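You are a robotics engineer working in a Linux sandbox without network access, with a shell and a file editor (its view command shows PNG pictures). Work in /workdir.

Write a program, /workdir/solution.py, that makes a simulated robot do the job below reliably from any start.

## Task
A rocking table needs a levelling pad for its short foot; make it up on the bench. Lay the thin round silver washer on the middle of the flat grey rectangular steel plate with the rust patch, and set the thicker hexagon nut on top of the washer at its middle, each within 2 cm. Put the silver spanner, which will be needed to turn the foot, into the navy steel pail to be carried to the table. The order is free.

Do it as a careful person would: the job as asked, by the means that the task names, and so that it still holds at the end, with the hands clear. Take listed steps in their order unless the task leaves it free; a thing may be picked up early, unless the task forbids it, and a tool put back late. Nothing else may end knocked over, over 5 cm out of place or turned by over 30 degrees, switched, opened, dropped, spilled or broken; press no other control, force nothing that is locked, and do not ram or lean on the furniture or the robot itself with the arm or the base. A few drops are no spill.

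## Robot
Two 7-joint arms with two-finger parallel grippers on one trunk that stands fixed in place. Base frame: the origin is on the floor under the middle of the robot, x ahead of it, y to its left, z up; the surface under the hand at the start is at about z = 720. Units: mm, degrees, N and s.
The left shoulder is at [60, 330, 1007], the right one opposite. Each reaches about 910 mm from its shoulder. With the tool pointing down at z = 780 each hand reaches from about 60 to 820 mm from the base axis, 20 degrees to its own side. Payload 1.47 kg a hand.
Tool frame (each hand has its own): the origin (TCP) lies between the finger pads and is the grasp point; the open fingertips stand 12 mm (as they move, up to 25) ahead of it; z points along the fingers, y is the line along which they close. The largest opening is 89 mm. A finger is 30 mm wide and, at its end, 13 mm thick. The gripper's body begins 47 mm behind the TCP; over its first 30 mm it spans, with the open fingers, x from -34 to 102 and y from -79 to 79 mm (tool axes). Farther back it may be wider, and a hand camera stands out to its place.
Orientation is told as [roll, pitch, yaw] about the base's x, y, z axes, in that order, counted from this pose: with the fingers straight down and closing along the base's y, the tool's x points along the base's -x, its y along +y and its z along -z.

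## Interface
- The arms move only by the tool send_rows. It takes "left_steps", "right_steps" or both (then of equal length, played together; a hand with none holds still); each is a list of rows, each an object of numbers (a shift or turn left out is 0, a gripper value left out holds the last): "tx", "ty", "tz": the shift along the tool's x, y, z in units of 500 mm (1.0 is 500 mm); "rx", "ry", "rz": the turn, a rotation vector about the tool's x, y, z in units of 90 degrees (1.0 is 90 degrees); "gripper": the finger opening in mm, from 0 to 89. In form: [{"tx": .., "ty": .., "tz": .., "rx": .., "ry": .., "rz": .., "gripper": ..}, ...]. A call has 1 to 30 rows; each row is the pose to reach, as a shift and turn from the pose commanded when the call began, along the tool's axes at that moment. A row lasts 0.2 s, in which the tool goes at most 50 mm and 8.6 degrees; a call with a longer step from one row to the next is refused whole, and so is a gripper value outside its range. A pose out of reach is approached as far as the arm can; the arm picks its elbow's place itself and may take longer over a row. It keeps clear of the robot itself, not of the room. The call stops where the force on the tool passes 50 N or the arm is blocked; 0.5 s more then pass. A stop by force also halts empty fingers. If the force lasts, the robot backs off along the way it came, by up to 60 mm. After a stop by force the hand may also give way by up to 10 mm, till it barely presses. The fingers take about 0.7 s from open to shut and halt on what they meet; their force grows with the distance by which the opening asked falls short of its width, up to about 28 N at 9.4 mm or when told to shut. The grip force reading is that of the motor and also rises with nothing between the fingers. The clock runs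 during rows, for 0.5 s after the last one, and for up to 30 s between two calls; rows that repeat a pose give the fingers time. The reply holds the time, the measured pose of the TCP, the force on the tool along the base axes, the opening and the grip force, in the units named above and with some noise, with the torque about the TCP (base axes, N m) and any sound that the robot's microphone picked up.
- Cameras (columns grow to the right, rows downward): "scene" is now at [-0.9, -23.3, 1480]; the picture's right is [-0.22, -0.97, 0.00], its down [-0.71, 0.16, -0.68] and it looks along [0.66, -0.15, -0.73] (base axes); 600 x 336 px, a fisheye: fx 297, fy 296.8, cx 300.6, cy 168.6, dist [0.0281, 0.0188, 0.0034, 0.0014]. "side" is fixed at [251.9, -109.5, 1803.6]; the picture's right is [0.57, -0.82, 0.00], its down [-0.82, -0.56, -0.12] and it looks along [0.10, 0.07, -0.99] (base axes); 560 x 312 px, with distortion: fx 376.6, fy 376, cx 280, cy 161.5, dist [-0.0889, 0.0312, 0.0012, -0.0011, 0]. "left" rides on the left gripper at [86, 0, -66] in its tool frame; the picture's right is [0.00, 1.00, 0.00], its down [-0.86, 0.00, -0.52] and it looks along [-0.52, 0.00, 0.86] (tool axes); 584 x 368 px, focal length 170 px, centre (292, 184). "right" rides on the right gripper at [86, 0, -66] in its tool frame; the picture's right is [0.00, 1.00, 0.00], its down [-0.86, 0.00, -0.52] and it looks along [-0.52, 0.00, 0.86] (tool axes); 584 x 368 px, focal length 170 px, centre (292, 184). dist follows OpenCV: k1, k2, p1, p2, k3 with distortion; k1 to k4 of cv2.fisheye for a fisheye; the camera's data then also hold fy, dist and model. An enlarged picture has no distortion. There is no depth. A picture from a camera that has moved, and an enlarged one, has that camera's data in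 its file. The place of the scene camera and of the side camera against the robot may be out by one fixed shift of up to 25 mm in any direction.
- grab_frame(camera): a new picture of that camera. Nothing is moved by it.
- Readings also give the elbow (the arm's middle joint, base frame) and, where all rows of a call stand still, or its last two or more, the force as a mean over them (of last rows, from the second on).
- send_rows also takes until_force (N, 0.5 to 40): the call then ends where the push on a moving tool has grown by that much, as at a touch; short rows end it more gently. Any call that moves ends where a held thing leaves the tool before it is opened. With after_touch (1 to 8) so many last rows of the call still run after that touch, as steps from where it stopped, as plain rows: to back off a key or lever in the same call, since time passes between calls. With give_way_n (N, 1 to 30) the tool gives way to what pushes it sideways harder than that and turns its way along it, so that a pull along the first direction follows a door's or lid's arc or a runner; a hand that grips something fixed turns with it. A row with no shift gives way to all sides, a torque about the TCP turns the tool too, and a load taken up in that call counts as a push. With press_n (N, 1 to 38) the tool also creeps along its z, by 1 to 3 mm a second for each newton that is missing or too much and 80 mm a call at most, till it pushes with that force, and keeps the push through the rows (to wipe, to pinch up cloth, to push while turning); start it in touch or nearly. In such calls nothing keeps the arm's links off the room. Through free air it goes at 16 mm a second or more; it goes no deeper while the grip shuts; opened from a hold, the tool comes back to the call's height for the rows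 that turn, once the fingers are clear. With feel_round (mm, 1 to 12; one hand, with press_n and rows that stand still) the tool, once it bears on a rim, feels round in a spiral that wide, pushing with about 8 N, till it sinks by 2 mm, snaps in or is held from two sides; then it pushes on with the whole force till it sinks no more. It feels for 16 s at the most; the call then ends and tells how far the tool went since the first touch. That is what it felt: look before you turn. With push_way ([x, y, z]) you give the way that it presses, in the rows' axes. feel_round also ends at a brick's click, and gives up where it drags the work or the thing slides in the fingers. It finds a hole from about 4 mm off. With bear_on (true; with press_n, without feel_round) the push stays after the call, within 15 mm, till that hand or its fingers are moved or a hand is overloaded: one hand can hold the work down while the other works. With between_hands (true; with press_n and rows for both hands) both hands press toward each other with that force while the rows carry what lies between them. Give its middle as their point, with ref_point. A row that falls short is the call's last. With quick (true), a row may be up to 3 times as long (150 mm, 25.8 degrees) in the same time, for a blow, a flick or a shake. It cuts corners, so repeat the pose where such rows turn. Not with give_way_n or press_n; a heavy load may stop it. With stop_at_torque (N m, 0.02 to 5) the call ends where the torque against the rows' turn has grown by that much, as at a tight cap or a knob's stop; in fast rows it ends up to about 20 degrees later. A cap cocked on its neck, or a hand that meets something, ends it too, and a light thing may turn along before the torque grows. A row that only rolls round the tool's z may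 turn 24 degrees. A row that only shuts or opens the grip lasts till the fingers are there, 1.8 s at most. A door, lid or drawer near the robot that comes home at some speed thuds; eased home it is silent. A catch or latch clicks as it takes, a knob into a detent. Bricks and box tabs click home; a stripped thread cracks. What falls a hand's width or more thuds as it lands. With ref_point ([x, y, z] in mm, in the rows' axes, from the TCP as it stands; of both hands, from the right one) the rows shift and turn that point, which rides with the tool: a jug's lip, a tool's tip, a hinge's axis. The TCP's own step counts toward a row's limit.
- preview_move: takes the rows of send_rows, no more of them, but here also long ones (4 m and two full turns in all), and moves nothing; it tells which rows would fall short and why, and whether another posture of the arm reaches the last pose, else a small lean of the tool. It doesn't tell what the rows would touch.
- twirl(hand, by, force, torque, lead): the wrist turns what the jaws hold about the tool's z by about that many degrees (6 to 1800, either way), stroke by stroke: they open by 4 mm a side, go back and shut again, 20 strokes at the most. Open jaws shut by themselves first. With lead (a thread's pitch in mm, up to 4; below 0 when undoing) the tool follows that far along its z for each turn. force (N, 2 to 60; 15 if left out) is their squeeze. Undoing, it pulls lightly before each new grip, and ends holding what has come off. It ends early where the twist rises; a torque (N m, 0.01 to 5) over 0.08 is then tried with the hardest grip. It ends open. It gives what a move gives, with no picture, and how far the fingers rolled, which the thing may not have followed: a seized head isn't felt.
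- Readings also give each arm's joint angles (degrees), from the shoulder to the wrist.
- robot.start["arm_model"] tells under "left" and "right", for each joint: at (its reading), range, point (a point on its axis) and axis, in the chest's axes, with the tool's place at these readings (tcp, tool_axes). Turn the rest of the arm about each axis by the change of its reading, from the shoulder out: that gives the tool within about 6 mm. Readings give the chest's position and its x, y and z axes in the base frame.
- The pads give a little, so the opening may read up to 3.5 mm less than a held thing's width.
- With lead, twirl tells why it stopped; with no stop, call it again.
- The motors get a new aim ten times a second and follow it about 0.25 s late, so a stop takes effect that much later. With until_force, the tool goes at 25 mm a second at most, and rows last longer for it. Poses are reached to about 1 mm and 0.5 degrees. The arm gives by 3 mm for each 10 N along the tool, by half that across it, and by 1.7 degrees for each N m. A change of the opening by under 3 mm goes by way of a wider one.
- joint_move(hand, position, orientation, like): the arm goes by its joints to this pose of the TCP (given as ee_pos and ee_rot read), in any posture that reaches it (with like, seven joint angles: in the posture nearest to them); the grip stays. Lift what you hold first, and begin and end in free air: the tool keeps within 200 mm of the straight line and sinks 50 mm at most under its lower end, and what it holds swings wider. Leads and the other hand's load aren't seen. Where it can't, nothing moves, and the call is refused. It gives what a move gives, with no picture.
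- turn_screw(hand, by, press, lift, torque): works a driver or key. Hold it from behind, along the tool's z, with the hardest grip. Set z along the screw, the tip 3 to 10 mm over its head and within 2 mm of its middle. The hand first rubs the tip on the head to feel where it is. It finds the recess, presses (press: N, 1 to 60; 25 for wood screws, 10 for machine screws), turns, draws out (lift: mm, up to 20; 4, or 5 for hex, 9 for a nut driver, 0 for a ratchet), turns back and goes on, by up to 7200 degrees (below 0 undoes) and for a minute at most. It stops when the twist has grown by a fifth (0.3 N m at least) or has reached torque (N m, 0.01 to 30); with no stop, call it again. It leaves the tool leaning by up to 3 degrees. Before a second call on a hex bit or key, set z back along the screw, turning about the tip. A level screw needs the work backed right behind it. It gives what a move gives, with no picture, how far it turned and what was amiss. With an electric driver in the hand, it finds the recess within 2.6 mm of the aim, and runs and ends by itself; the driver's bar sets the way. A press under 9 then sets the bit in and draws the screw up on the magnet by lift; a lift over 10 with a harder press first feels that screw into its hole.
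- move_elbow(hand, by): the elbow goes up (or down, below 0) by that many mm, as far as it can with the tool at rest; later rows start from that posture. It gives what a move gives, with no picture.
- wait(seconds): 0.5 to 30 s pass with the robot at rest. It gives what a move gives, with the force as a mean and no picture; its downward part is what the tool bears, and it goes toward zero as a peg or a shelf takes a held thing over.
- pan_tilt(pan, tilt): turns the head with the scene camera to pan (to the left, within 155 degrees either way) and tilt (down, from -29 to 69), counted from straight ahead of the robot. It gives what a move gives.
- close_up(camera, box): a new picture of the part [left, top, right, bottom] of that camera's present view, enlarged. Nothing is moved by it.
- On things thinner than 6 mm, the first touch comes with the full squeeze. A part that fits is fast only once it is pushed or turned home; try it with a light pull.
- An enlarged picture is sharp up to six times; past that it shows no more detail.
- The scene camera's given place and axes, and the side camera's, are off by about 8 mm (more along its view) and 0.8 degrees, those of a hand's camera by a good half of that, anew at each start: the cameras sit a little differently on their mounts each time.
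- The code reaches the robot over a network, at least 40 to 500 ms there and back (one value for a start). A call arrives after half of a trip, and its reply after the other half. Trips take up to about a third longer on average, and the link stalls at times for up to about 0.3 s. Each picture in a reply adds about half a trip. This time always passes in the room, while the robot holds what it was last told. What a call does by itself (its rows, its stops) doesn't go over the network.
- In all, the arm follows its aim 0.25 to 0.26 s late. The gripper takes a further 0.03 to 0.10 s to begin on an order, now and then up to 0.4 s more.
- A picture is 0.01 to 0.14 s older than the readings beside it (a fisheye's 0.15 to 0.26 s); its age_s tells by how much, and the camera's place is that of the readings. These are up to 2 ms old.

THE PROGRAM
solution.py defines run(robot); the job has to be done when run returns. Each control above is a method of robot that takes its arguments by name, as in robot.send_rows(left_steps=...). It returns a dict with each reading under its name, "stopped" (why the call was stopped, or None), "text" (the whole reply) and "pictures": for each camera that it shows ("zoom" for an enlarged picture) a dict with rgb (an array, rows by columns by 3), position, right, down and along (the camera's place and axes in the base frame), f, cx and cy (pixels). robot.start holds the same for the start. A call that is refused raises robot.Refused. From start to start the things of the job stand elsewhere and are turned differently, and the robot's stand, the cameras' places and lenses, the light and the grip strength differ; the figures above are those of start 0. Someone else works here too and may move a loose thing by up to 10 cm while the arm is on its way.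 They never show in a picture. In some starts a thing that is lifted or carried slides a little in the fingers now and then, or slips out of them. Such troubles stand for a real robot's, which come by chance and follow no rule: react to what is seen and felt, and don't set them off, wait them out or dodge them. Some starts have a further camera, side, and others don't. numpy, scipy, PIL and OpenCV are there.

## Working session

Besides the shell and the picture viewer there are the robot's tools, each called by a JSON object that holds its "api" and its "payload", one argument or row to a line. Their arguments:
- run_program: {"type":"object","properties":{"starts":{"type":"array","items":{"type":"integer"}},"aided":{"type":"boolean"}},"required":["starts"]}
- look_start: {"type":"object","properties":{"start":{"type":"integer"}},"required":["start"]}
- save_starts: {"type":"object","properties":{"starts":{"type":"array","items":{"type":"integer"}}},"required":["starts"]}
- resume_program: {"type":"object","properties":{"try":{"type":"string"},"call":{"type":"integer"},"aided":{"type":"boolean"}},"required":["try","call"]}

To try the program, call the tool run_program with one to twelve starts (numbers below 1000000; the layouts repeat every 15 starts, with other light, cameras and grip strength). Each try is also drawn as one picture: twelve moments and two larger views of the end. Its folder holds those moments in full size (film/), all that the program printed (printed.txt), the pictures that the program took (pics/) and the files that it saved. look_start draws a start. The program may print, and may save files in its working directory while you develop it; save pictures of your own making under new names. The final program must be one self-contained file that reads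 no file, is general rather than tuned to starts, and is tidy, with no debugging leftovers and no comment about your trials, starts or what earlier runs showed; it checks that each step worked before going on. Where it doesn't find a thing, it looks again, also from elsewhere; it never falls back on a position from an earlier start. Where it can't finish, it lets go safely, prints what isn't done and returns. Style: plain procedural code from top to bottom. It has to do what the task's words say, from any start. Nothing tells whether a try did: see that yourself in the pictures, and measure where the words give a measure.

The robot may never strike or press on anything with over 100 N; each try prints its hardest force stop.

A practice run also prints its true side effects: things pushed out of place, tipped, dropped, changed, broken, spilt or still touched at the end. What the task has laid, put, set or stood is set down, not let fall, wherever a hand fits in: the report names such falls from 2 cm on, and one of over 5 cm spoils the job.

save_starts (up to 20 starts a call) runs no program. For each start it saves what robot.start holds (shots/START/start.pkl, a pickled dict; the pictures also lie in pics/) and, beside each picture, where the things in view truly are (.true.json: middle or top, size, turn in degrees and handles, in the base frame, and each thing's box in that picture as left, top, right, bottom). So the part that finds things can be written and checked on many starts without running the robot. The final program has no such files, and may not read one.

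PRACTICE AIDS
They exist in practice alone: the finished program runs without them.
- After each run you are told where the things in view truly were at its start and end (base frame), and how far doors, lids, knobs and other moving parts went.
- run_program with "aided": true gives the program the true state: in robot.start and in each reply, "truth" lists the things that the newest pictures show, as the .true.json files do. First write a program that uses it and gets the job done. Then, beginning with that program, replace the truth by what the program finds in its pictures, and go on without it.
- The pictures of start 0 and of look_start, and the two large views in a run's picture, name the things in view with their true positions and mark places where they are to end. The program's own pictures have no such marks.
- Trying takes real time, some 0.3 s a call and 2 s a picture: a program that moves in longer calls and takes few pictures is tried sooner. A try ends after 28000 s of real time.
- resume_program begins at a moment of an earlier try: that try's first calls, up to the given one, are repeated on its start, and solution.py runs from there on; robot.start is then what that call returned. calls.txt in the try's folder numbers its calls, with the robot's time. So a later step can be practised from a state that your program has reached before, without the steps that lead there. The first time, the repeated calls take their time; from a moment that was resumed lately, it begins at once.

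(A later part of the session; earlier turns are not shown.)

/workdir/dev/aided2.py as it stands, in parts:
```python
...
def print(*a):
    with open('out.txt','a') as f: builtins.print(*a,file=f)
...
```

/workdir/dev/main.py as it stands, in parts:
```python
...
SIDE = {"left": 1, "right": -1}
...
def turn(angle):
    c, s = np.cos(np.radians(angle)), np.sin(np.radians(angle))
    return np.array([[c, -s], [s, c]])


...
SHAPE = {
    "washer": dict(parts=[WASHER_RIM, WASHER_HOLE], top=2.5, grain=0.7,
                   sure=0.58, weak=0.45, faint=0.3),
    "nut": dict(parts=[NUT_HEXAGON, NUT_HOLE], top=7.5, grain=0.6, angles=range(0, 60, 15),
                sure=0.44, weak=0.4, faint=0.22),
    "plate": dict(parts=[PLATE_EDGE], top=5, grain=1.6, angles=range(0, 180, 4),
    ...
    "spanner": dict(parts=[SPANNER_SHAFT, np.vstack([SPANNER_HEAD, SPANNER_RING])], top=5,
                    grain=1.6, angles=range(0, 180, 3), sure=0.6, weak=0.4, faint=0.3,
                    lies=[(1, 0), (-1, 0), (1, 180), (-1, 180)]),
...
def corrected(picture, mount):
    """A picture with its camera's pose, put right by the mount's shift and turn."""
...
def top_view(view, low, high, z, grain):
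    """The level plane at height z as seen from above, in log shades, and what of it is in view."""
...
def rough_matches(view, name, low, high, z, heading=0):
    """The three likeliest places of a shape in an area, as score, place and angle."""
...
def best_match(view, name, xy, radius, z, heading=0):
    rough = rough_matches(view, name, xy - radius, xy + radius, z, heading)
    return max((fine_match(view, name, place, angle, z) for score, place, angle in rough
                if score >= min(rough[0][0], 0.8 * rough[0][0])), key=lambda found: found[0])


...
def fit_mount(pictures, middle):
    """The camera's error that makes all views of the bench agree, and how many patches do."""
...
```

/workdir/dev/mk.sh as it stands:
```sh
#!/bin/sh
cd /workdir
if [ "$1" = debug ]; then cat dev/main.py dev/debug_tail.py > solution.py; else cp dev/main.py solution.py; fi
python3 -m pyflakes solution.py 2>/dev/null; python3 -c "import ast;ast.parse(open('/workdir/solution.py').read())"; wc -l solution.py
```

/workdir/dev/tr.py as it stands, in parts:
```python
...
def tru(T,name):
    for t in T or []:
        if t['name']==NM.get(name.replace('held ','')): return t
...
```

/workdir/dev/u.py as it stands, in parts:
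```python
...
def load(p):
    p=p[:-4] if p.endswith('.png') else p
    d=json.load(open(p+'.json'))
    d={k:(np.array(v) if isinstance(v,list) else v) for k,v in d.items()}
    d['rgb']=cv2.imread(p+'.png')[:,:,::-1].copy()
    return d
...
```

{"api": "run_program", "payload": {
  "starts": [600,601,602,603,604,605,606,607,608,609,610,611]
}}

```text
start 600: the program ran to its end; ended at 237 s after 140 calls; force stops 0; side effects: none; picture: runs/049_start600/film.png
truly, at the start (base frame, mm): washer middle [351.0, 204.0, 721.0], turned 10.0 degrees; steel hanger plate middle [388.0, 15.0, 722.0], turned -35.0 degrees; nut middle [278.0, 15.0, 724.0], turned 176.0 degrees; spanner middle [302.0, -127.0, 724.0], turned 8.0 degrees; navy steel pail middle [620.0, -181.0, 795.0], turned -7.0 degrees
truly, at the end (base frame, mm): washer middle [389.0, 14.0, 726.0], turned 10.0 degrees; steel hanger plate middle [388.0, 15.0, 722.0], turned -35.0 degrees; nut middle [390.0, 13.0, 732.0], turned 176.0 degrees; spanner middle [620.0, -178.0, 728.0], turned 16.0 degrees; navy steel pail middle [620.0, -181.0, 795.0], turned -7.0 degrees
The washer is 1 mm off the plate's middle, the nut 1 mm off the washer's.
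The spanner is in the pail.
The pad is made up.

start 601: the program ran to its end; ended at 276 s after 171 calls; force stops 0; side effects: none; picture: runs/049_start601/film.png
truly, at the start (base frame, mm): washer middle [399.0, 180.0, 721.0], turned -7.0 degrees; steel hanger plate middle [475.0, 127.0, 722.0], turned -118.0 degrees; nut middle [339.0, -17.0, 724.0], turned 22.0 degrees; spanner middle [385.0, -204.0, 724.0], turned -79.0 degrees; navy steel pail middle [659.0, -185.0, 795.0], turned -72.0 degrees
truly, at the end (base frame, mm): washer middle [476.0, 127.0, 726.0], turned -6.0 degrees; steel hanger plate middle [475.0, 127.0, 722.0], turned -118.0 degrees; nut middle [476.0, 126.0, 732.0], turned 23.0 degrees; spanner middle [658.0, -185.0, 728.0], turned 15.0 degrees; navy steel pail middle [659.0, -185.0, 795.0], turned -72.0 degrees
The washer is 1 mm off the plate's middle, the nut 1 mm off the washer's.
The spanner is in the pail.
The pad is made up.

start 602: the program ran to its end; ended at 1036 s after 415 calls; force stops 0; side effects: spanner was dropped, not set down; spanner was let fall 12 cm into its place; picture: runs/049_start602/film.png
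truly, at the start (base frame, mm): washer middle [401.0, 227.0, 721.0], turned 73.0 degrees; steel hanger plate middle [479.0, 123.0, 722.0], turned 176.0 degrees; nut middle [368.0, 63.0, 724.0], turned 15.0 degrees; spanner middle [328.0, -261.0, 724.0], turned -11.0 degrees; navy steel pail middle [433.0, -81.0, 795.0], turned -165.0 degrees
truly, at the end (base frame, mm): washer middle [478.0, 122.0, 726.0], turned 74.0 degrees; steel hanger plate middle [479.0, 123.0, 722.0], turned 176.0 degrees; nut middle [478.0, 122.0, 732.0], turned -45.0 degrees; spanner middle [231.0, -342.0, 722.0], turned -38.0 degrees; navy steel pail middle [433.0, -81.0, 795.0], turned -165.0 degrees; chrome heat shield middle [625.0, 235.0, 728.0], turned -76.0 degrees
At 175 s: the right hand stopped in row 13 (right hand): the held thing left the tool; the commanded pose is now the measured one.
At 955 s: the spanner is nowhere to be seen.
The washer is 1 mm off the plate's middle, the nut 1 mm off the washer's.
Not done: the spanner is not in the pail.
The pad is made up.

start 603: the program ran to its end; ended at 287 s after 145 calls; force stops 0; side effects: none; picture: runs/049_start603/film.png
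truly, at the start (base frame, mm): washer middle [370.0, 352.0, 721.0], turned -54.0 degrees; steel hanger plate middle [437.0, 166.0, 722.0], turned -70.0 degrees; nut middle [322.0, 180.0, 724.0], turned -14.0 degrees; spanner middle [268.0, -28.0, 724.0], turned 137.0 degrees; navy steel pail middle [467.0, -165.0, 795.0], turned 2.0 degrees; exhaust paint lid middle [625.0, 155.0, 722.0], turned -90.0 degrees
truly, at the end (base frame, mm): washer middle [436.0, 166.0, 726.0], turned -53.0 degrees; steel hanger plate middle [437.0, 166.0, 722.0], turned -70.0 degrees; nut middle [437.0, 166.0, 732.0], turned -14.0 degrees; spanner middle [465.0, -165.0, 728.0], turned 23.0 degrees; navy steel pail middle [467.0, -165.0, 795.0], turned 2.0 degrees; chrome heat shield middle [625.0, 285.0, 728.0], turned -76.0 degrees
The washer is 1 mm off the plate's middle, the nut 0 mm off the washer's.
The spanner is in the pail.
The pad is made up.

start 604: the program ran to its end; ended at 313 s after 166 calls; force stops 0; side effects: none; picture: runs/049_start604/film.png
truly, at the start (base frame, mm): washer middle [435.0, 169.0, 721.0], turned 175.0 degrees; steel hanger plate middle [539.0, 84.0, 722.0], turned 21.0 degrees; nut middle [336.0, 71.0, 724.0], turned 77.0 degrees; spanner middle [384.0, -310.0, 724.0], turned -99.0 degrees; navy steel pail middle [545.0, -163.0, 795.0], turned 80.0 degrees
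truly, at the end (base frame, mm): washer middle [539.0, 83.0, 726.0], turned 175.0 degrees; steel hanger plate middle [539.0, 84.0, 722.0], turned 21.0 degrees; nut middle [539.0, 82.0, 732.0], turned 78.0 degrees; spanner middle [544.0, -160.0, 728.0], turned 20.0 degrees; navy steel pail middle [545.0, -163.0, 795.0], turned 80.0 degrees
At 240 s: the washer slipped out.
The washer is 0 mm off the plate's middle, the nut 1 mm off the washer's.
The spanner is in the pail.
The pad is made up.

start 605: the program ran to its end; ended at 292 s after 152 calls; force stops 0; side effects: none; picture: runs/049_start605/film.png
truly, at the start (base frame, mm): washer middle [412.0, 233.0, 721.0], turned 16.0 degrees; steel hanger plate middle [466.0, 84.0, 722.0], turned -19.0 degrees; nut middle [306.0, 116.0, 724.0], turned -172.0 degrees; spanner middle [355.0, -145.0, 724.0], turned -56.0 degrees; navy steel pail middle [602.0, -156.0, 795.0], turned -20.0 degrees
truly, at the end (base frame, mm): washer middle [467.0, 85.0, 726.0], turned 16.0 degrees; steel hanger plate middle [466.0, 84.0, 722.0], turned -19.0 degrees; nut middle [467.0, 85.0, 732.0], turned -152.0 degrees; spanner middle [604.0, -154.0, 728.0], turned 19.0 degrees; navy steel pail middle [602.0, -156.0, 795.0], turned -20.0 degrees
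The washer is 2 mm off the plate's middle, the nut 0 mm off the washer's.
The spanner is in the pail.
The pad is made up.

start 606: the program ran to its end; ended at 228 s after 129 calls; force stops 0; side effects: none; picture: runs/049_start606/film.png
truly, at the start (base frame, mm): washer middle [356.0, 198.0, 721.0], turned 72.0 degrees; steel hanger plate middle [410.0, 126.0, 722.0], turned 6.0 degrees; nut middle [306.0, 32.0, 724.0], turned 53.0 degrees; spanner middle [305.0, -196.0, 724.0], turned 178.0 degrees; navy steel pail middle [602.0, -133.0, 795.0], turned -145.0 degrees
truly, at the end (base frame, mm): washer middle [410.0, 126.0, 726.0], turned 73.0 degrees; steel hanger plate middle [410.0, 126.0, 722.0], turned 6.0 degrees; nut middle [410.0, 125.0, 732.0], turned 53.0 degrees; spanner middle [601.0, -131.0, 728.0], turned 21.0 degrees; navy steel pail middle [602.0, -133.0, 795.0], turned -145.0 degrees; chrome heat shield middle [625.0, 285.0, 728.0], turned -76.0 degrees
The washer is 1 mm off the plate's middle, the nut 1 mm off the washer's.
The spanner is in the pail.
The pad is made up.

start 607: the program ran to its end; ended at 231 s after 130 calls; force stops 0; side effects: none; picture: runs/049_start607/film.png
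truly, at the start (base frame, mm): washer middle [334.0, 109.0, 721.0], turned 126.0 degrees; steel hanger plate middle [389.0, -17.0, 722.0], turned -97.0 degrees; nut middle [233.0, 56.0, 724.0], turned 122.0 degrees; spanner middle [298.0, -208.0, 724.0], turned 57.0 degrees; navy steel pail middle [616.0, -76.0, 795.0], turned 87.0 degrees
truly, at the end (base frame, mm): washer middle [388.0, -17.0, 726.0], turned 125.0 degrees; steel hanger plate middle [389.0, -17.0, 722.0], turned -97.0 degrees; nut middle [386.0, -20.0, 732.0], turned 123.0 degrees; spanner middle [616.0, -76.0, 728.0], turned 25.0 degrees; navy steel pail middle [616.0, -76.0, 795.0], turned 87.0 degrees; chrome heat shield middle [625.0, 235.0, 728.0], turned -76.0 degrees
The washer is 1 mm off the plate's middle, the nut 4 mm off the washer's.
The spanner is in the pail.
The pad is made up.

start 608: the program ran to its end; ended at 293 s after 158 calls; force stops 0; side effects: none; picture: runs/049_start608/film.png
truly, at the start (base frame, mm): washer middle [397.0, 240.0, 721.0], turned -24.0 degrees; steel hanger plate middle [471.0, 35.0, 722.0], turned 50.0 degrees; nut middle [258.0, 90.0, 724.0], turned 105.0 degrees; spanner middle [296.0, -140.0, 724.0], turned 150.0 degrees; navy steel pail middle [644.0, -184.0, 795.0], turned -84.0 degrees
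truly, at the end (base frame, mm): washer middle [470.0, 36.0, 726.0], turned -25.0 degrees; steel hanger plate middle [471.0, 35.0, 722.0], turned 50.0 degrees; nut middle [471.0, 35.0, 732.0], turned 106.0 degrees; spanner middle [644.0, -184.0, 728.0], turned 15.0 degrees; navy steel pail middle [644.0, -184.0, 795.0], turned -84.0 degrees; chrome heat shield middle [625.0, 235.0, 728.0], turned -76.0 degrees
The washer is 1 mm off the plate's middle, the nut 1 mm off the washer's.
The spanner is in the pail.
The pad is made up.

start 609: the program ran to its end; ended at 367 s after 213 calls; force stops 0; side effects: none; picture: runs/049_start609/film.png
truly, at the start (base frame, mm): washer middle [376.0, 130.0, 721.0], turned -64.0 degrees; steel hanger plate middle [530.0, 105.0, 722.0], turned -115.0 degrees; nut middle [345.0, 59.0, 724.0], turned 111.0 degrees; spanner middle [418.0, -26.0, 724.0], turned 169.0 degrees; navy steel pail middle [694.0, -97.0, 795.0], turned -91.0 degrees
truly, at the end (base frame, mm): washer middle [530.0, 103.0, 726.0], turned -75.0 degrees; steel hanger plate middle [530.0, 105.0, 722.0], turned -115.0 degrees; nut middle [530.0, 102.0, 732.0], turned 111.0 degrees; spanner middle [694.0, -96.0, 728.0], turned 21.0 degrees; navy steel pail middle [694.0, -97.0, 795.0], turned -91.0 degrees
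At 161 s: the spanner slipped out on lifting.
At 203 s: the right hand stopped in row 1 (right hand): the held thing left the tool; the commanded pose is now the measured one.
At 294 s: the left hand stopped in row 4 (left hand): the held thing left the tool; the commanded pose is now the measured one.
The washer is 2 mm off the plate's middle, the nut 1 mm off the washer's.
The spanner is in the pail.
The pad is made up.

start 610: the program ran to its end; ended at 381 s after 199 calls; force stops 0; side effects: none; picture: runs/049_start610/film.png
truly, at the start (base frame, mm): washer middle [425.0, 214.0, 721.0], turned -136.0 degrees; steel hanger plate middle [559.0, 117.0, 722.0], turned 74.0 degrees; nut middle [390.0, 188.0, 724.0], turned 35.0 degrees; spanner middle [327.0, -167.0, 724.0], turned 157.0 degrees; navy steel pail middle [680.0, -208.0, 795.0], turned -101.0 degrees
truly, at the end (base frame, mm): washer middle [560.0, 117.0, 726.0], turned -137.0 degrees; steel hanger plate middle [559.0, 117.0, 722.0], turned 74.0 degrees; nut middle [560.0, 116.0, 732.0], turned 36.0 degrees; spanner middle [679.0, -208.0, 728.0], turned 12.0 degrees; navy steel pail middle [680.0, -208.0, 795.0], turned -101.0 degrees
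At 180 s: the right hand stopped in row 10 (right hand): the held thing left the tool; the commanded pose is now the measured one.
At 233 s: the right hand stopped in row 4 (right hand): the held thing left the tool; the commanded pose is now the measured one.
The washer is 1 mm off the plate's middle, the nut 1 mm off the washer's.
The spanner is in the pail.
The pad is made up.

start 611: the program ran to its end; ended at 234 s after 127 calls; force stops 0; side effects: none; picture: runs/049_start611/film.png
truly, at the start (base frame, mm): washer middle [264.0, 133.0, 721.0], turned 104.0 degrees; steel hanger plate middle [418.0, 63.0, 722.0], turned -36.0 degrees; nut middle [225.0, 6.0, 724.0], turned 102.0 degrees; spanner middle [276.0, -291.0, 724.0], turned 93.0 degrees; navy steel pail middle [473.0, -181.0, 795.0], turned 83.0 degrees
truly, at the end (base frame, mm): washer middle [420.0, 62.0, 726.0], turned 103.0 degrees; steel hanger plate middle [418.0, 63.0, 722.0], turned -36.0 degrees; nut middle [419.0, 61.0, 732.0], turned 102.0 degrees; spanner middle [473.0, -180.0, 728.0], turned 21.0 degrees; navy steel pail middle [473.0, -181.0, 795.0], turned 83.0 degrees; chrome heat shield middle [625.0, 235.0, 728.0], turned -76.0 degrees
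The washer is 2 mm off the plate's middle, the nut 1 mm off the washer's.
The spanner is in the pail.
The pad is made up.
```

```bash
cd /workdir; sed -n 50,110p runs/049_start602/calls.txt | cut -c1-200; ls runs/049_start602/pics | wc -l; ls runs/049_start602/film
```

```text
50 89.8 s send_rows
51 89.9 s close_up
52 91.7 s send_rows
53 94.1 s send_rows
54 94.2 s close_up
55 95.5 s close_up
56 95.7 s close_up
57 97.5 s send_rows
58 97.6 s close_up
59 98.5 s send_rows
60 98.6 s close_up
61 98.9 s close_up
62 102.5 s send_rows
63 102.7 s close_up
64 120.2 s close_up
65 121.9 s close_up
66 123.9 s close_up
67 128.2 s send_rows
68 128.3 s close_up
69 131.7 s send_rows
70 131.8 s close_up
71 135.4 s send_rows
72 135.6 s close_up
73 139.8 s send_rows
74 141.2 s send_rows
75 141.3 s close_up
76 143.3 s close_up
77 147.8 s close_up
78 150.0 s close_up
79 152.1 s close_up
80 154.9 s send_rows
81 155.1 s close_up
82 158.8 s send_rows
83 159.0 s close_up
84 163.0 s send_rows
85 165.8 s send_rows
86 165.9 s close_up
87 169.8 s send_rows
88 171.2 s send_rows
89 171.3 s close_up
90 174.9 s send_rows
91 176.3 s send_rows
92 177.8 s send_rows
93 179.0 s send_rows
94 181.4 s send_rows
95 181.5 s close_up
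96 181.8 s close_up
97 186.0 s send_rows
98 186.1 s close_up
99 188.2 s close_up
100 192.7 s close_up
101 194.8 s close_up
102 197.6 s send_rows
103 197.7 s close_up
104 202.4 s send_rows
105 202.5 s close_up
106 219.7 s close_up
107 222.2 s close_up
108 224.5 s close_up
109 227.5 s send_rows
110 227.6 s close_up
562
00_0s.png
01_40s.png
02_70s.png
03_128s.png
04_163s.png
05_247s.png
06_313s.png
07_440s.png
08_552s.png
09_759s.png
10_890s.png
11_1036s.png
```

View /workdir/runs/049_start602/film.png

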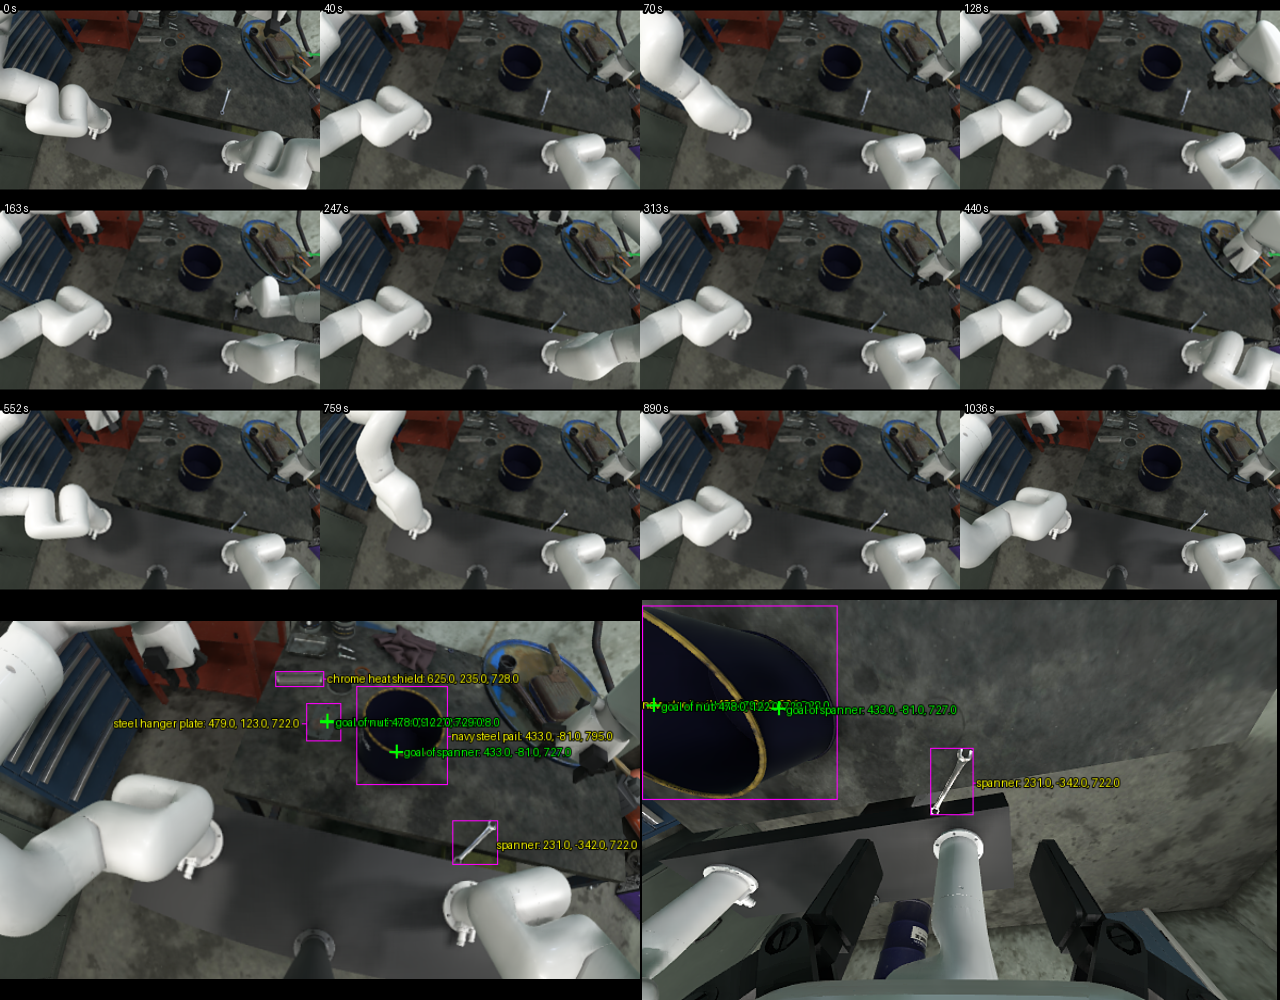

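```bash
cd /workdir; ls runs/049_start602/pics | grep zoom.png | sort -n | tr '\n' ' ' | cut -c1-1500; cat dev/mont.py
```

```text
005_zoom.png 008_zoom.png 010_zoom.png 016_zoom.png 018_zoom.png 021_zoom.png 025_zoom.png 026_zoom.png 028_zoom.png 029_zoom.png 031_zoom.png 034_zoom.png 035_zoom.png 037_zoom.png 038_zoom.png 040_zoom.png 041_zoom.png 042_zoom.png 045_zoom.png 047_zoom.png 049_zoom.png 050_zoom.png 052_zoom.png 053_zoom.png 055_zoom.png 057_zoom.png 058_zoom.png 060_zoom.png 061_zoom.png 063_zoom.png 067_zoom.png 068_zoom.png 069_zoom.png 071_zoom.png 073_zoom.png 074_zoom.png 077_zoom.png 078_zoom.png 080_zoom.png 081_zoom.png 084_zoom.png 086_zoom.png 089_zoom.png 092_zoom.png 093_zoom.png 095_zoom.png 096_zoom.png 097_zoom.png 100_zoom.png 102_zoom.png 106_zoom.png 109_zoom.png 116_zoom.png 117_zoom.png 120_zoom.png 121_zoom.png 122_zoom.png 123_zoom.png 126_zoom.png 128_zoom.png 129_zoom.png 131_zoom.png 132_zoom.png 134_zoom.png 135_zoom.png 137_zoom.png 138_zoom.png 140_zoom.png 141_zoom.png 143_zoom.png 145_zoom.png 146_zoom.png 147_zoom.png 150_zoom.png 151_zoom.png 152_zoom.png 153_zoom.png 156_zoom.png 157_zoom.png 158_zoom.png 159_zoom.png 161_zoom.png 163_zoom.png 164_zoom.png 165_zoom.png 167_zoom.png 171_zoom.png 172_zoom.png 174_zoom.png 175_zoom.png 177_zoom.png 178_zoom.png 179_zoom.png 182_zoom.png 183_zoom.png 185_zoom.png 186_zoom.png 187_zoom.png 188_zoom.png 191_zoom.png 192_zoom.png 193_zoom.png 194_zoom.png 196_zoom.png 197_zoom.png 199_zoom.png 201_zoom.png 202_zoom.png 203_zoom.png 204_zoom.png 208_zoom.png 209_zoom.png 210_zoom.png 211_zoom.png 214_zoom.png 215_z
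import sys,cv2,numpy as np
def mont(ims,cols,out,scale=1):
    ims=[cv2.imread(i) if isinstance(i,str) else i for i in ims]
    h=max(i.shape[0] for i in ims);w=max(i.shape[1] for i in ims)
    rows=(len(ims)+cols-1)//cols
    M=np.zeros((rows*h,cols*w,3),np.uint8)
    for k,i in enumerate(ims):
        M[k//cols*h:k//cols*h+i.shape[0],k%cols*w:k%cols*w+i.shape[1]]=i
    if scale!=1: M=cv2.resize(M,None,fx=scale,fy=scale,interpolation=cv2.INTER_CUBIC if scale>1 else cv2.INTER_AREA)
    cv2.imwrite(out,M)
if __name__=='__main__':
    mont(sys.argv[3:],int(sys.argv[1]),sys.argv[2])
```

```bash
cd /workdir/runs/049_start602/pics; python3 ../../../dev/mont.py 3 /tmp/m.png 109_zoom.png 120_zoom.png 121_zoom.png 122_zoom.png 123_zoom.png 126_zoom.png 128_zoom.png 129_zoom.png 131_zoom.png; ls | sort -n | sed -n '/^11[7-9]\|^12/p' | tr '\n' ' '
```

```text
117_zoom.json 117_zoom.png 120_zoom.json 120_zoom.png 121_zoom.json 121_zoom.png 122_zoom.json 122_zoom.png 123_zoom.json 123_zoom.png 126_zoom.json 126_zoom.png 128_zoom.json 128_zoom.png 129_zoom.json 129_zoom.png 
```

View /tmp/m.png

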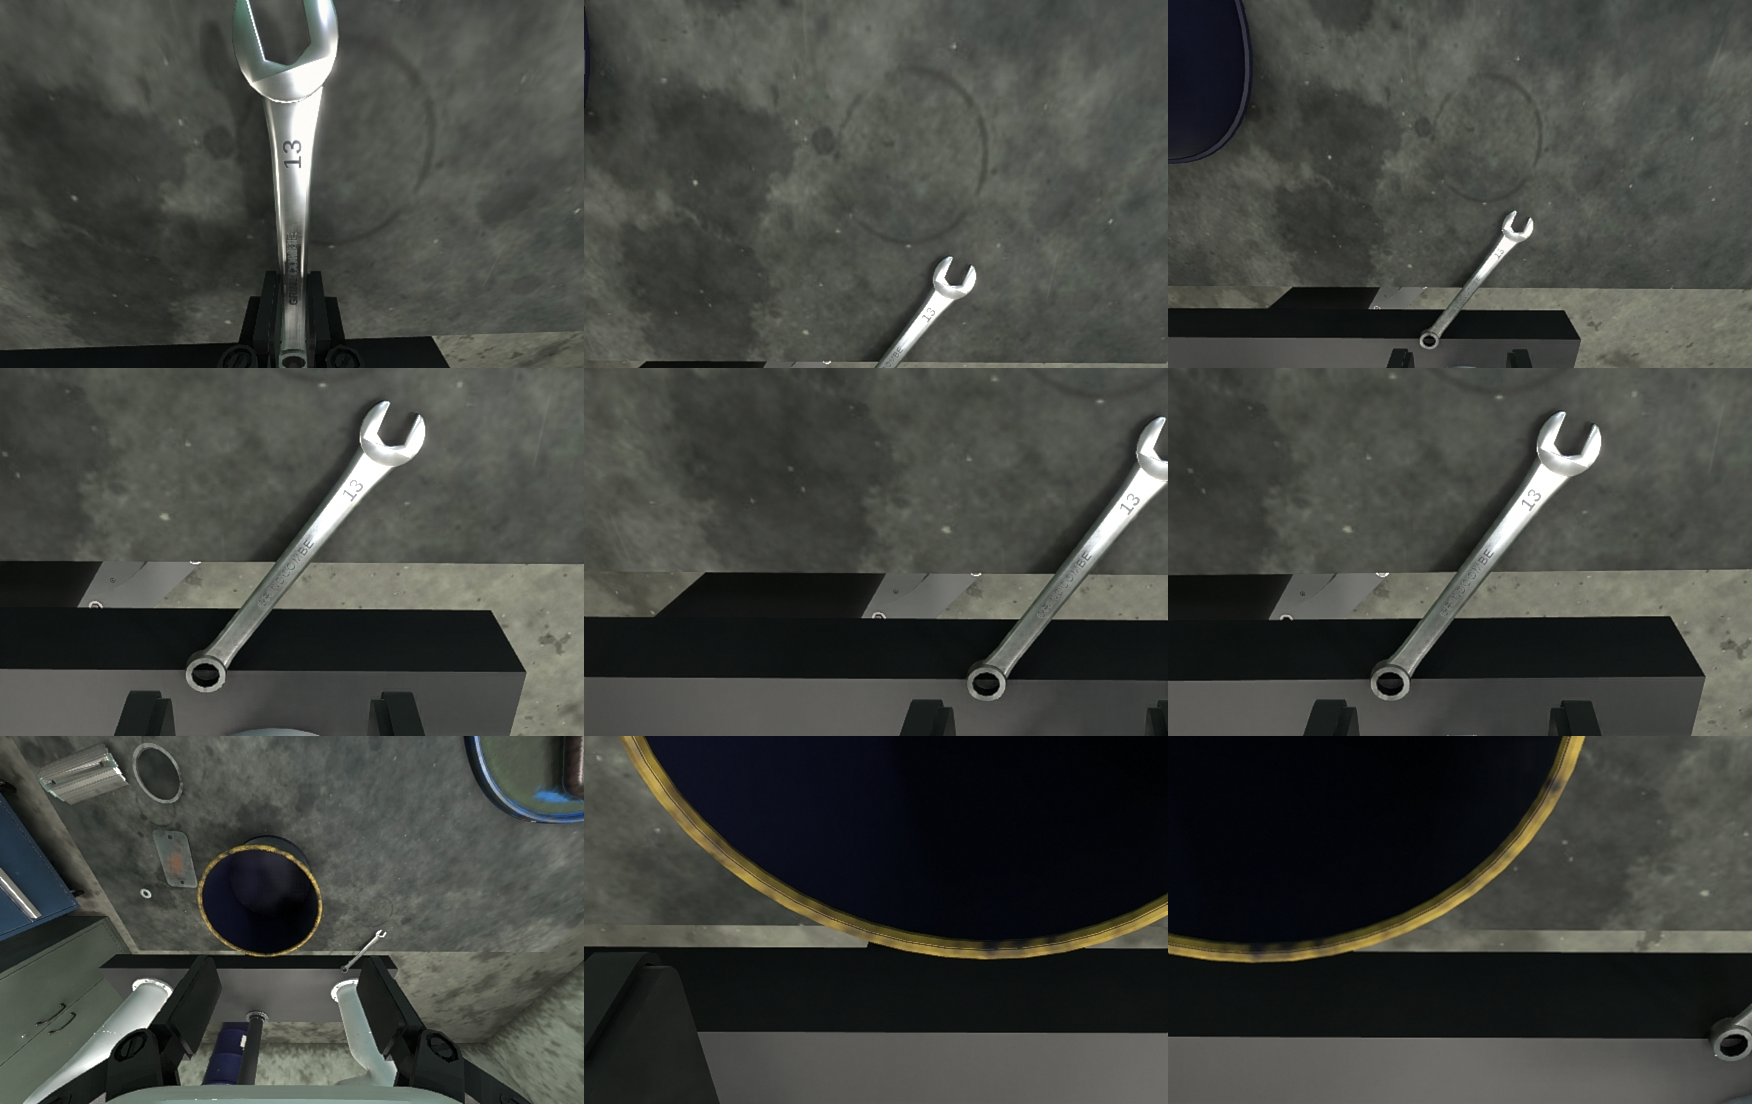

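```bash
cd /workdir; cat > dev/q20.py <<'E'
import sys,json,glob; sys.path.insert(0,'dev')
import numpy as np, cv2, main as M
D='runs/049_start602/pics/'
def pic(n,D=D):
    p=json.load(open(D+'%03d_zoom.json'%n)); p['rgb']=cv2.imread(D+'%03d_zoom.png'%n)[...,::-1].copy()
    for k in ('position','right','down','along'): p[k]=np.array(p[k],float)
    return p
if __name__=='__main__':
    mount,n=M.fit_mount([pic(16),pic(18),pic(21)],np.array([400.,-150]))
    print(mount.round(2),n)
    for n in (121,122,126):
        v=M.corrected(pic(n),mount)
        print(n,v['eye'].round(),[(round(s,2),p.round(),a) for s,p,a in M.rough_matches(v,'spanner',np.array([200.,-380]),np.array([260.,-300]),725)])
        for z in (715,720,725,730,735):
            print('  ',z,M.best_match(v,'spanner',np.array([231.,-342]),14,z))
    v=M.corrected(pic(126),mount)
    sh,seen=M.top_view(v,np.array([120.,-460]),np.array([340.,-240]),725,0.3)
    im=(np.exp(sh)-12).clip(0,255).astype(np.uint8)[...,::-1].copy()
    s,p,a=M.best_match(v,'spanner',np.array([231.,-342]),14,725)
    for part in M.SHAPE['spanner']['parts']:
        for q in part[:,:2]@M.turn(a).T+p:
            cv2.circle(im,tuple(((q-[120,-460])/0.3).astype(int).tolist()),1,(0,0,255),-1)
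    cv2.imwrite('/tmp/m.png',im)
E
python3 dev/q20.py
```

```text
[ 1.67  0.59  5.19  0.12  0.05 -0.19] 182
121 [ 356. -332.  998.] [(0.4, array([ 205., -338.]), np.int64(138)), (0.19, array([ 261., -358.]), np.int64(138)), (0.18, array([ 229., -300.]), np.int64(117))]
   715 (np.float64(0.6056482474140228), array([ 220.04 , -342.368]), np.float64(325.4087746318539))
   720 (np.float64(0.6103082573022404), array([ 222.936, -342.288]), np.float64(325.79012853916436))
   725 (np.float64(0.5730322182092935), array([ 223.32, -341.52]), np.float64(326.38683805221916))
   730 (np.float64(0.5369930609268093), array([ 224.76 , -339.088]), np.float64(325.19341902610955))
   735 (np.float64(0.6083336669613946), array([ 225.752, -338.176]), np.float64(325.39232219712784))
122 [ 356. -332.  998.] [(0.41, array([ 222., -342.]), np.int64(144)), (0.21, array([ 261., -370.]), np.int64(141)), (0.18, array([ 235., -298.]), np.int64(114))]
   715 (np.float64(0.5815050924027941), array([ 220.424, -342.672]), np.float64(325.60767780287216))
   720 (np.float64(0.5951129282667529), array([ 222.632, -341.984]), np.float64(325.79012853916436))
   725 (np.float64(0.5757801185900837), array([ 223.624, -341.296]), np.float64(326.1879348812009))
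   730 (np.float64(0.5479292998711777), array([ 224.92 , -339.088]), np.float64(325.19341902610955))
   735 (np.float64(0.6500406125441093), array([ 225.912, -338.176]), np.float64(325.39232219712784))
126 [ 354. -335.  997.] [(0.41, array([ 222., -342.]), np.int64(144)), (0.2, array([ 261., -370.]), np.int64(141)), (0.18, array([ 235., -298.]), np.int64(114))]
   715 (np.float64(0.5843082680564564), array([ 220.424, -342.064]), np.float64(325.60767780287216))
   720 (np.float64(0.5833607528018264), array([ 222.632, -341.376]), np.float64(325.7901285391644))
   725 (np.float64(0.5672583920304672), array([ 223.928, -340.992]), np.float64(325.98903171018264))
   730 (np.float64(0.5593320694133758), array([ 225.224, -338.48 ]), np.float64(324.9945158550913))
   735 (np.float64(0.6486605058744737), array([ 225.752, -338.096]), np.float64(325.39232219712784))
```

View /tmp/m.png

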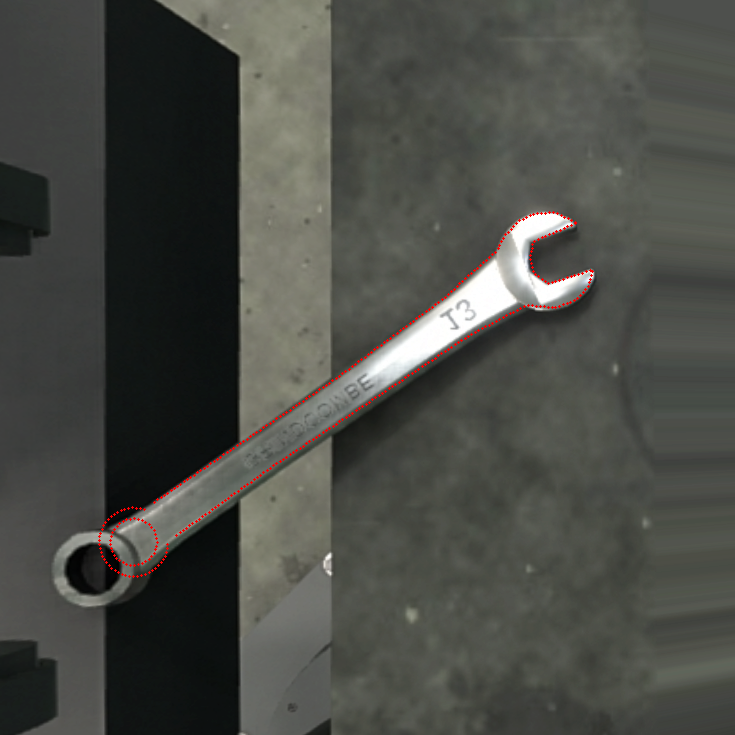

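```bash
cd /workdir; cat > dev/q21.py <<'E'
import sys,glob,pickle,re; sys.path.insert(0,'dev')
import numpy as np
from tr import tru
R={}
for f in sorted(glob.glob('runs/*/debug.pkl')):
    if int(f[5:8])<24: continue
    try: L=pickle.load(open(f,'rb'))
    except Exception: continue
    for m in L['matches']:
        if m['name'] not in ('spanner','nut','washer','plate','pail') or not m['truth']: continue
        if 'seen_from_above' not in m['stack'] and 'likely_places' not in m['stack']: continue
        t=tru(m['truth'],m['name'])
        if not t: continue
        d=np.linalg.norm(m['result'][1]-t['centre'][:2])
        R.setdefault((m['name'],'above' if 'seen_from_above' in m['stack'] else 'likely'),[]).append((m['result'][0],d,f[5:-10],m['npic'],m['result'][1].round()))
for k,v in sorted(R.items()):
    T=sorted([x for x in v if x[1]<10],key=lambda x:x[0]);F=sorted([x for x in v if x[1]>=10],key=lambda x:-x[0])
    print(k,len(T),len(F));print('  true low',[(round(x[0],2),x[2]) for x in T[:6]]);print('  false high',[(round(x[0],2),round(x[1]),x[2]) for x in F[:8]])
E
python3 dev/q21.py
```

```text
('nut', 'above') 503 89
  true low [(np.float64(0.07), '034_start13'), (np.float64(0.17), '034_start0'), (np.float64(0.18), '034_start9'), (np.float64(0.18), '034_start9'), (np.float64(0.19), '034_start9'), (np.float64(0.19), '034_start5')]
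  false high [(np.float64(0.42), 252, '032_start3'), (np.float64(0.4), 255, '043_start48'), (np.float64(0.4), 261, '033_start3'), (np.float64(0.37), 377, '033_start13'), (np.float64(0.37), 121, '033_start9'), (np.float64(0.36), 309, '046_start4'), (np.float64(0.36), 240, '046_start6'), (np.float64(0.35), 170, '032_start9')]
('nut', 'likely') 330 1658
  true low [(np.float64(0.17), '032_start3'), (np.float64(0.17), '034_start5'), (np.float64(0.18), '034_start9'), (np.float64(0.18), '033_start13'), (np.float64(0.18), '033_start3'), (np.float64(0.18), '032_start3')]
  false high [(np.float64(0.47), 82, '046_start13'), (np.float64(0.47), 82, '046_start13'), (np.float64(0.47), 82, '046_start13'), (np.float64(0.46), 82, '046_start13'), (np.float64(0.46), 82, '046_start13'), (np.float64(0.45), 377, '033_start13'), (np.float64(0.45), 368, '032_start1'), (np.float64(0.45), 313, '047_start4')]
('pail', 'above') 386 3
  true low [(np.float64(0.58), '030_start47'), (np.float64(0.61), '030_start47'), (np.float64(0.64), '030_start47'), (np.float64(0.65), '046_start1'), (np.float64(0.65), '026_start47'), (np.float64(0.68), '046_start1')]
  false high [(np.float64(0.07), 62, '039_start7'), (np.float64(0.07), 38, '039_start14'), (np.float64(0.04), 63, '039_start4')]
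('pail', 'likely') 107 38
  true low [(np.float64(0.32), '046_start8'), (np.float64(0.32), '047_start8'), (np.float64(0.33), '025_start8'), (np.float64(0.33), '024_start8'), (np.float64(0.44), '030_start203'), (np.float64(0.48), '024_start13')]
  false high [(np.float64(0.24), 386, '030_start204'), (np.float64(0.24), 278, '030_start205'), (np.float64(0.24), 292, '024_start1'), (np.float64(0.24), 388, '034_start9'), (np.float64(0.24), 384, '046_start9'), (np.float64(0.24), 281, '047_start10'), (np.float64(0.24), 387, '033_start9'), (np.float64(0.24), 387, '032_start9')]
('plate', 'above') 476 1
  true low [(np.float64(0.83), '025_start12'), (np.float64(0.83), '025_start12'), (np.float64(0.84), '025_start12'), (np.float64(0.87), '024_start12'), (np.float64(0.87), '025_start12'), (np.float64(0.88), '033_start1')]
  false high [(np.float64(0.22), 72, '047_start8')]
('plate', 'likely') 101 202
  true low [(np.float64(0.89), '025_start12'), (np.float64(0.92), '030_start200'), (np.float64(0.93), '024_start12'), (np.float64(0.93), '030_start20'), (np.float64(0.94), '030_start205'), (np.float64(0.94), '047_start10')]
  false high [(np.float64(0.44), 16, '047_start8'), (np.float64(0.43), 15, '047_start8'), (np.float64(0.39), 392, '048_start11'), (np.float64(0.37), 296, '030_start204'), (np.float64(0.37), 237, '030_start200'), (np.float64(0.37), 238, '025_start5'), (np.float64(0.37), 308, '026_start49'), (np.float64(0.37), 310, '030_start109')]
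('spanner', 'above') 431 24
  true low [(np.float64(0.39), '047_start13'), (np.float64(0.65), '047_start13'), (np.float64(0.66), '047_start13'), (np.float64(0.67), '046_start13'), (np.float64(0.67), '047_start13'), (np.float64(0.67), '046_start13')]
  false high [(np.float64(0.43), 10, '024_start8'), (np.float64(0.23), 44, '026_start39'), (np.float64(0.23), 42, '024_start0'), (np.float64(0.2), 40, '024_start14'), (np.float64(0.19), 92, '048_start1'), (np.float64(0.18), 66, '025_start0'), (np.float64(0.17), 33, '024_start11'), (np.float64(0.17), 65, '048_start4')]
('spanner', 'likely') 104 309
  true low [(np.float64(0.41), '026_start47'), (np.float64(0.41), '026_start48'), (np.float64(0.46), '030_start109'), (np.float64(0.46), '026_start49'), (np.float64(0.47), '039_start311'), (np.float64(0.47), '026_start56')]
  false high [(np.float64(0.42), 46, '024_start0'), (np.float64(0.39), 150, '048_start1'), (np.float64(0.35), 150, '025_start0'), (np.float64(0.33), 151, '024_start0'), (np.float64(0.33), 311, '025_start2'), (np.float64(0.33), 311, '039_start2'), (np.float64(0.33), 313, '026_start47'), (np.float64(0.33), 309, '025_start2')]
('washer', 'above') 621 29
  true low [(np.float64(0.18), '040_start18'), (np.float64(0.18), '047_start14'), (np.float64(0.84), '030_start200'), (np.float64(0.91), '034_start13'), (np.float64(0.92), '043_start78'), (np.float64(0.92), '041_start48')]
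  false high [(np.float64(0.06), 20, '040_start33'), (np.float64(0.04), 87, '026_start47'), (np.float64(0.03), 38, '043_start78'), (np.float64(0.03), 62, '047_start7'), (np.float64(0.03), 30, '032_start13'), (np.float64(0.03), 38, '043_start78'), (np.float64(0.03), 39, '040_start18'), (np.float64(0.03), 93, '041_start303')]
('washer', 'likely') 139 211
  true low [(np.float64(0.78), '026_start41'), (np.float64(0.8), '036_start311'), (np.float64(0.86), '026_start47'), (np.float64(0.87), '030_start116'), (np.float64(0.87), '026_start42'), (np.float64(0.87), '030_start47')]
  false high [(np.float64(0.57), 208, '032_start9'), (np.float64(0.56), 207, '033_start9'), (np.float64(0.55), 208, '047_start9'), (np.float64(0.55), 207, '046_start9'), (np.float64(0.55), 207, '034_start9'), (np.float64(0.48), 424, '046_start8'), (np.float64(0.47), 424, '047_start8'), (np.float64(0.46), 371, '034_start13')]
```

```bash
cd /workdir; sed -i 's/grain=1.6, angles=range(0, 180, 3), sure=0.6, weak=0.4, faint=0.3,/grain=1.6, angles=range(0, 180, 3), sure=0.42, weak=0.36, faint=0.3,/' dev/main.py; grep -n "sure=0.42" dev/main.py; dev/mk.sh debug; ls runs/049_start602/pics | grep -v zoom | head; ls runs/036* runs/037* runs/038* -d; head -3 runs/037*/printed.txt runs/038*/printed.txt
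```

```text
137:                    grain=1.6, angles=range(0, 180, 3), sure=0.42, weak=0.36, faint=0.3,
1058 solution.py
000_left.json
000_left.png
000_right.json
000_right.png
000_scene.json
000_scene.png
000_side.json
000_side.png
runs/036_start303
runs/036_start311
runs/037_start311
runs/038_start303
==> runs/037_start311/printed.txt <==
time: 147.9
left_ee_pos: [320.7, 379.4, 1013.6]
left_ee_rot: [0.0, 0.1, -169.0]

==> runs/038_start303/printed.txt <==
time: 276.5
left_ee_pos: [371.8, 351.7, 745.0]
left_ee_rot: [0.0, 0.0, -179.7]
```

{"api": "resume_program", "payload": {
  "try": "049_start602",
  "call": 94,
  "aided": true
}}

```text
start 602: the program ran to its end; ended at 276 s after 32 calls; force stops 0; side effects: spanner was dropped, not set down; spanner was let fall 15 cm into its place; picture: runs/050_start602/film.png
truly, at the start (base frame, mm): washer middle [401.0, 227.0, 721.0], turned 73.0 degrees; steel hanger plate middle [479.0, 123.0, 722.0], turned 176.0 degrees; nut middle [368.0, 63.0, 724.0], turned 15.0 degrees; spanner middle [328.0, -261.0, 724.0], turned -11.0 degrees; navy steel pail middle [433.0, -81.0, 795.0], turned -165.0 degrees
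truly, at the end (base frame, mm): washer middle [401.0, 227.0, 721.0], turned 73.0 degrees; steel hanger plate middle [479.0, 123.0, 722.0], turned 176.0 degrees; nut middle [368.0, 63.0, 724.0], turned 15.0 degrees; spanner middle [242.0, -316.0, 722.0], turned -26.0 degrees; navy steel pail middle [433.0, -81.0, 795.0], turned -165.0 degrees; chrome heat shield middle [625.0, 235.0, 728.0], turned -76.0 degrees
At 225 s: 'left'.
At 236 s: 'left'.
At 253 s: 'left'.
At 261 s: 'right'.
At 268 s: 'left'.
Not done: the spanner is not in the pail.
Not done: washer and nut are not stacked on the plate.
```

```bash
cd /workdir; cat > dev/scen_resume.py <<'E'


_plain_run = run
def run(robot):
    robot.start = dict(robot.start, pictures={h: robot.grab_frame(camera=h)["pictures"][h] for h in SIDE})
    _plain_run(robot)
E
cat dev/main.py dev/scen_resume.py dev/debug_tail.py > solution.py
```

```text
(no output)
```

{"api": "resume_program", "payload": {
  "try": "049_start602",
  "call": 94,
  "aided": true
}}

```text
start 602: the program ran to its end; ended at 2126 s after 942 calls; force stops 7, the hardest at 50 N; side effects: spanner was dropped, not set down; spanner was let fall 13 cm into its place; picture: runs/051_start602/film.png
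truly, at the start (base frame, mm): washer middle [401.0, 227.0, 721.0], turned 73.0 degrees; steel hanger plate middle [479.0, 123.0, 722.0], turned 176.0 degrees; nut middle [368.0, 63.0, 724.0], turned 15.0 degrees; spanner middle [328.0, -261.0, 724.0], turned -11.0 degrees; navy steel pail middle [433.0, -81.0, 795.0], turned -165.0 degrees
truly, at the end (base frame, mm): washer middle [476.0, 124.0, 726.0], turned 82.0 degrees; steel hanger plate middle [479.0, 123.0, 722.0], turned 176.0 degrees; nut middle [476.0, 123.0, 732.0], turned -44.0 degrees; spanner middle [280.0, -284.0, 723.0], turned 3.0 degrees; navy steel pail middle [433.0, -81.0, 795.0], turned -165.0 degrees; chrome heat shield middle [625.0, 235.0, 728.0], turned -76.0 degrees
At 432 s: the fingers do not get round the spanner.
At 578 s: the fingers do not get round the spanner.
At 722 s: the fingers do not get round the spanner.
At 862 s: the fingers do not get round the spanner.
At 1010 s: the fingers do not get round the spanner.
At 1166 s: the fingers do not get round the spanner.
At 1327 s: the fingers do not get round the spanner.
At 1478 s: the fingers do not get round the spanner.
At 1626 s: the fingers do not get round the spanner.
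At 1778 s: the fingers do not get round the spanner.
At 1912 s: the fingers do not get round the spanner.
At 2047 s: the fingers do not get round the spanner.
At 2079 s: the washer slipped out.
The washer is 3 mm off the plate's middle, the nut 0 mm off the washer's.
Not done: the spanner is not in the pail.
The pad is made up.
```

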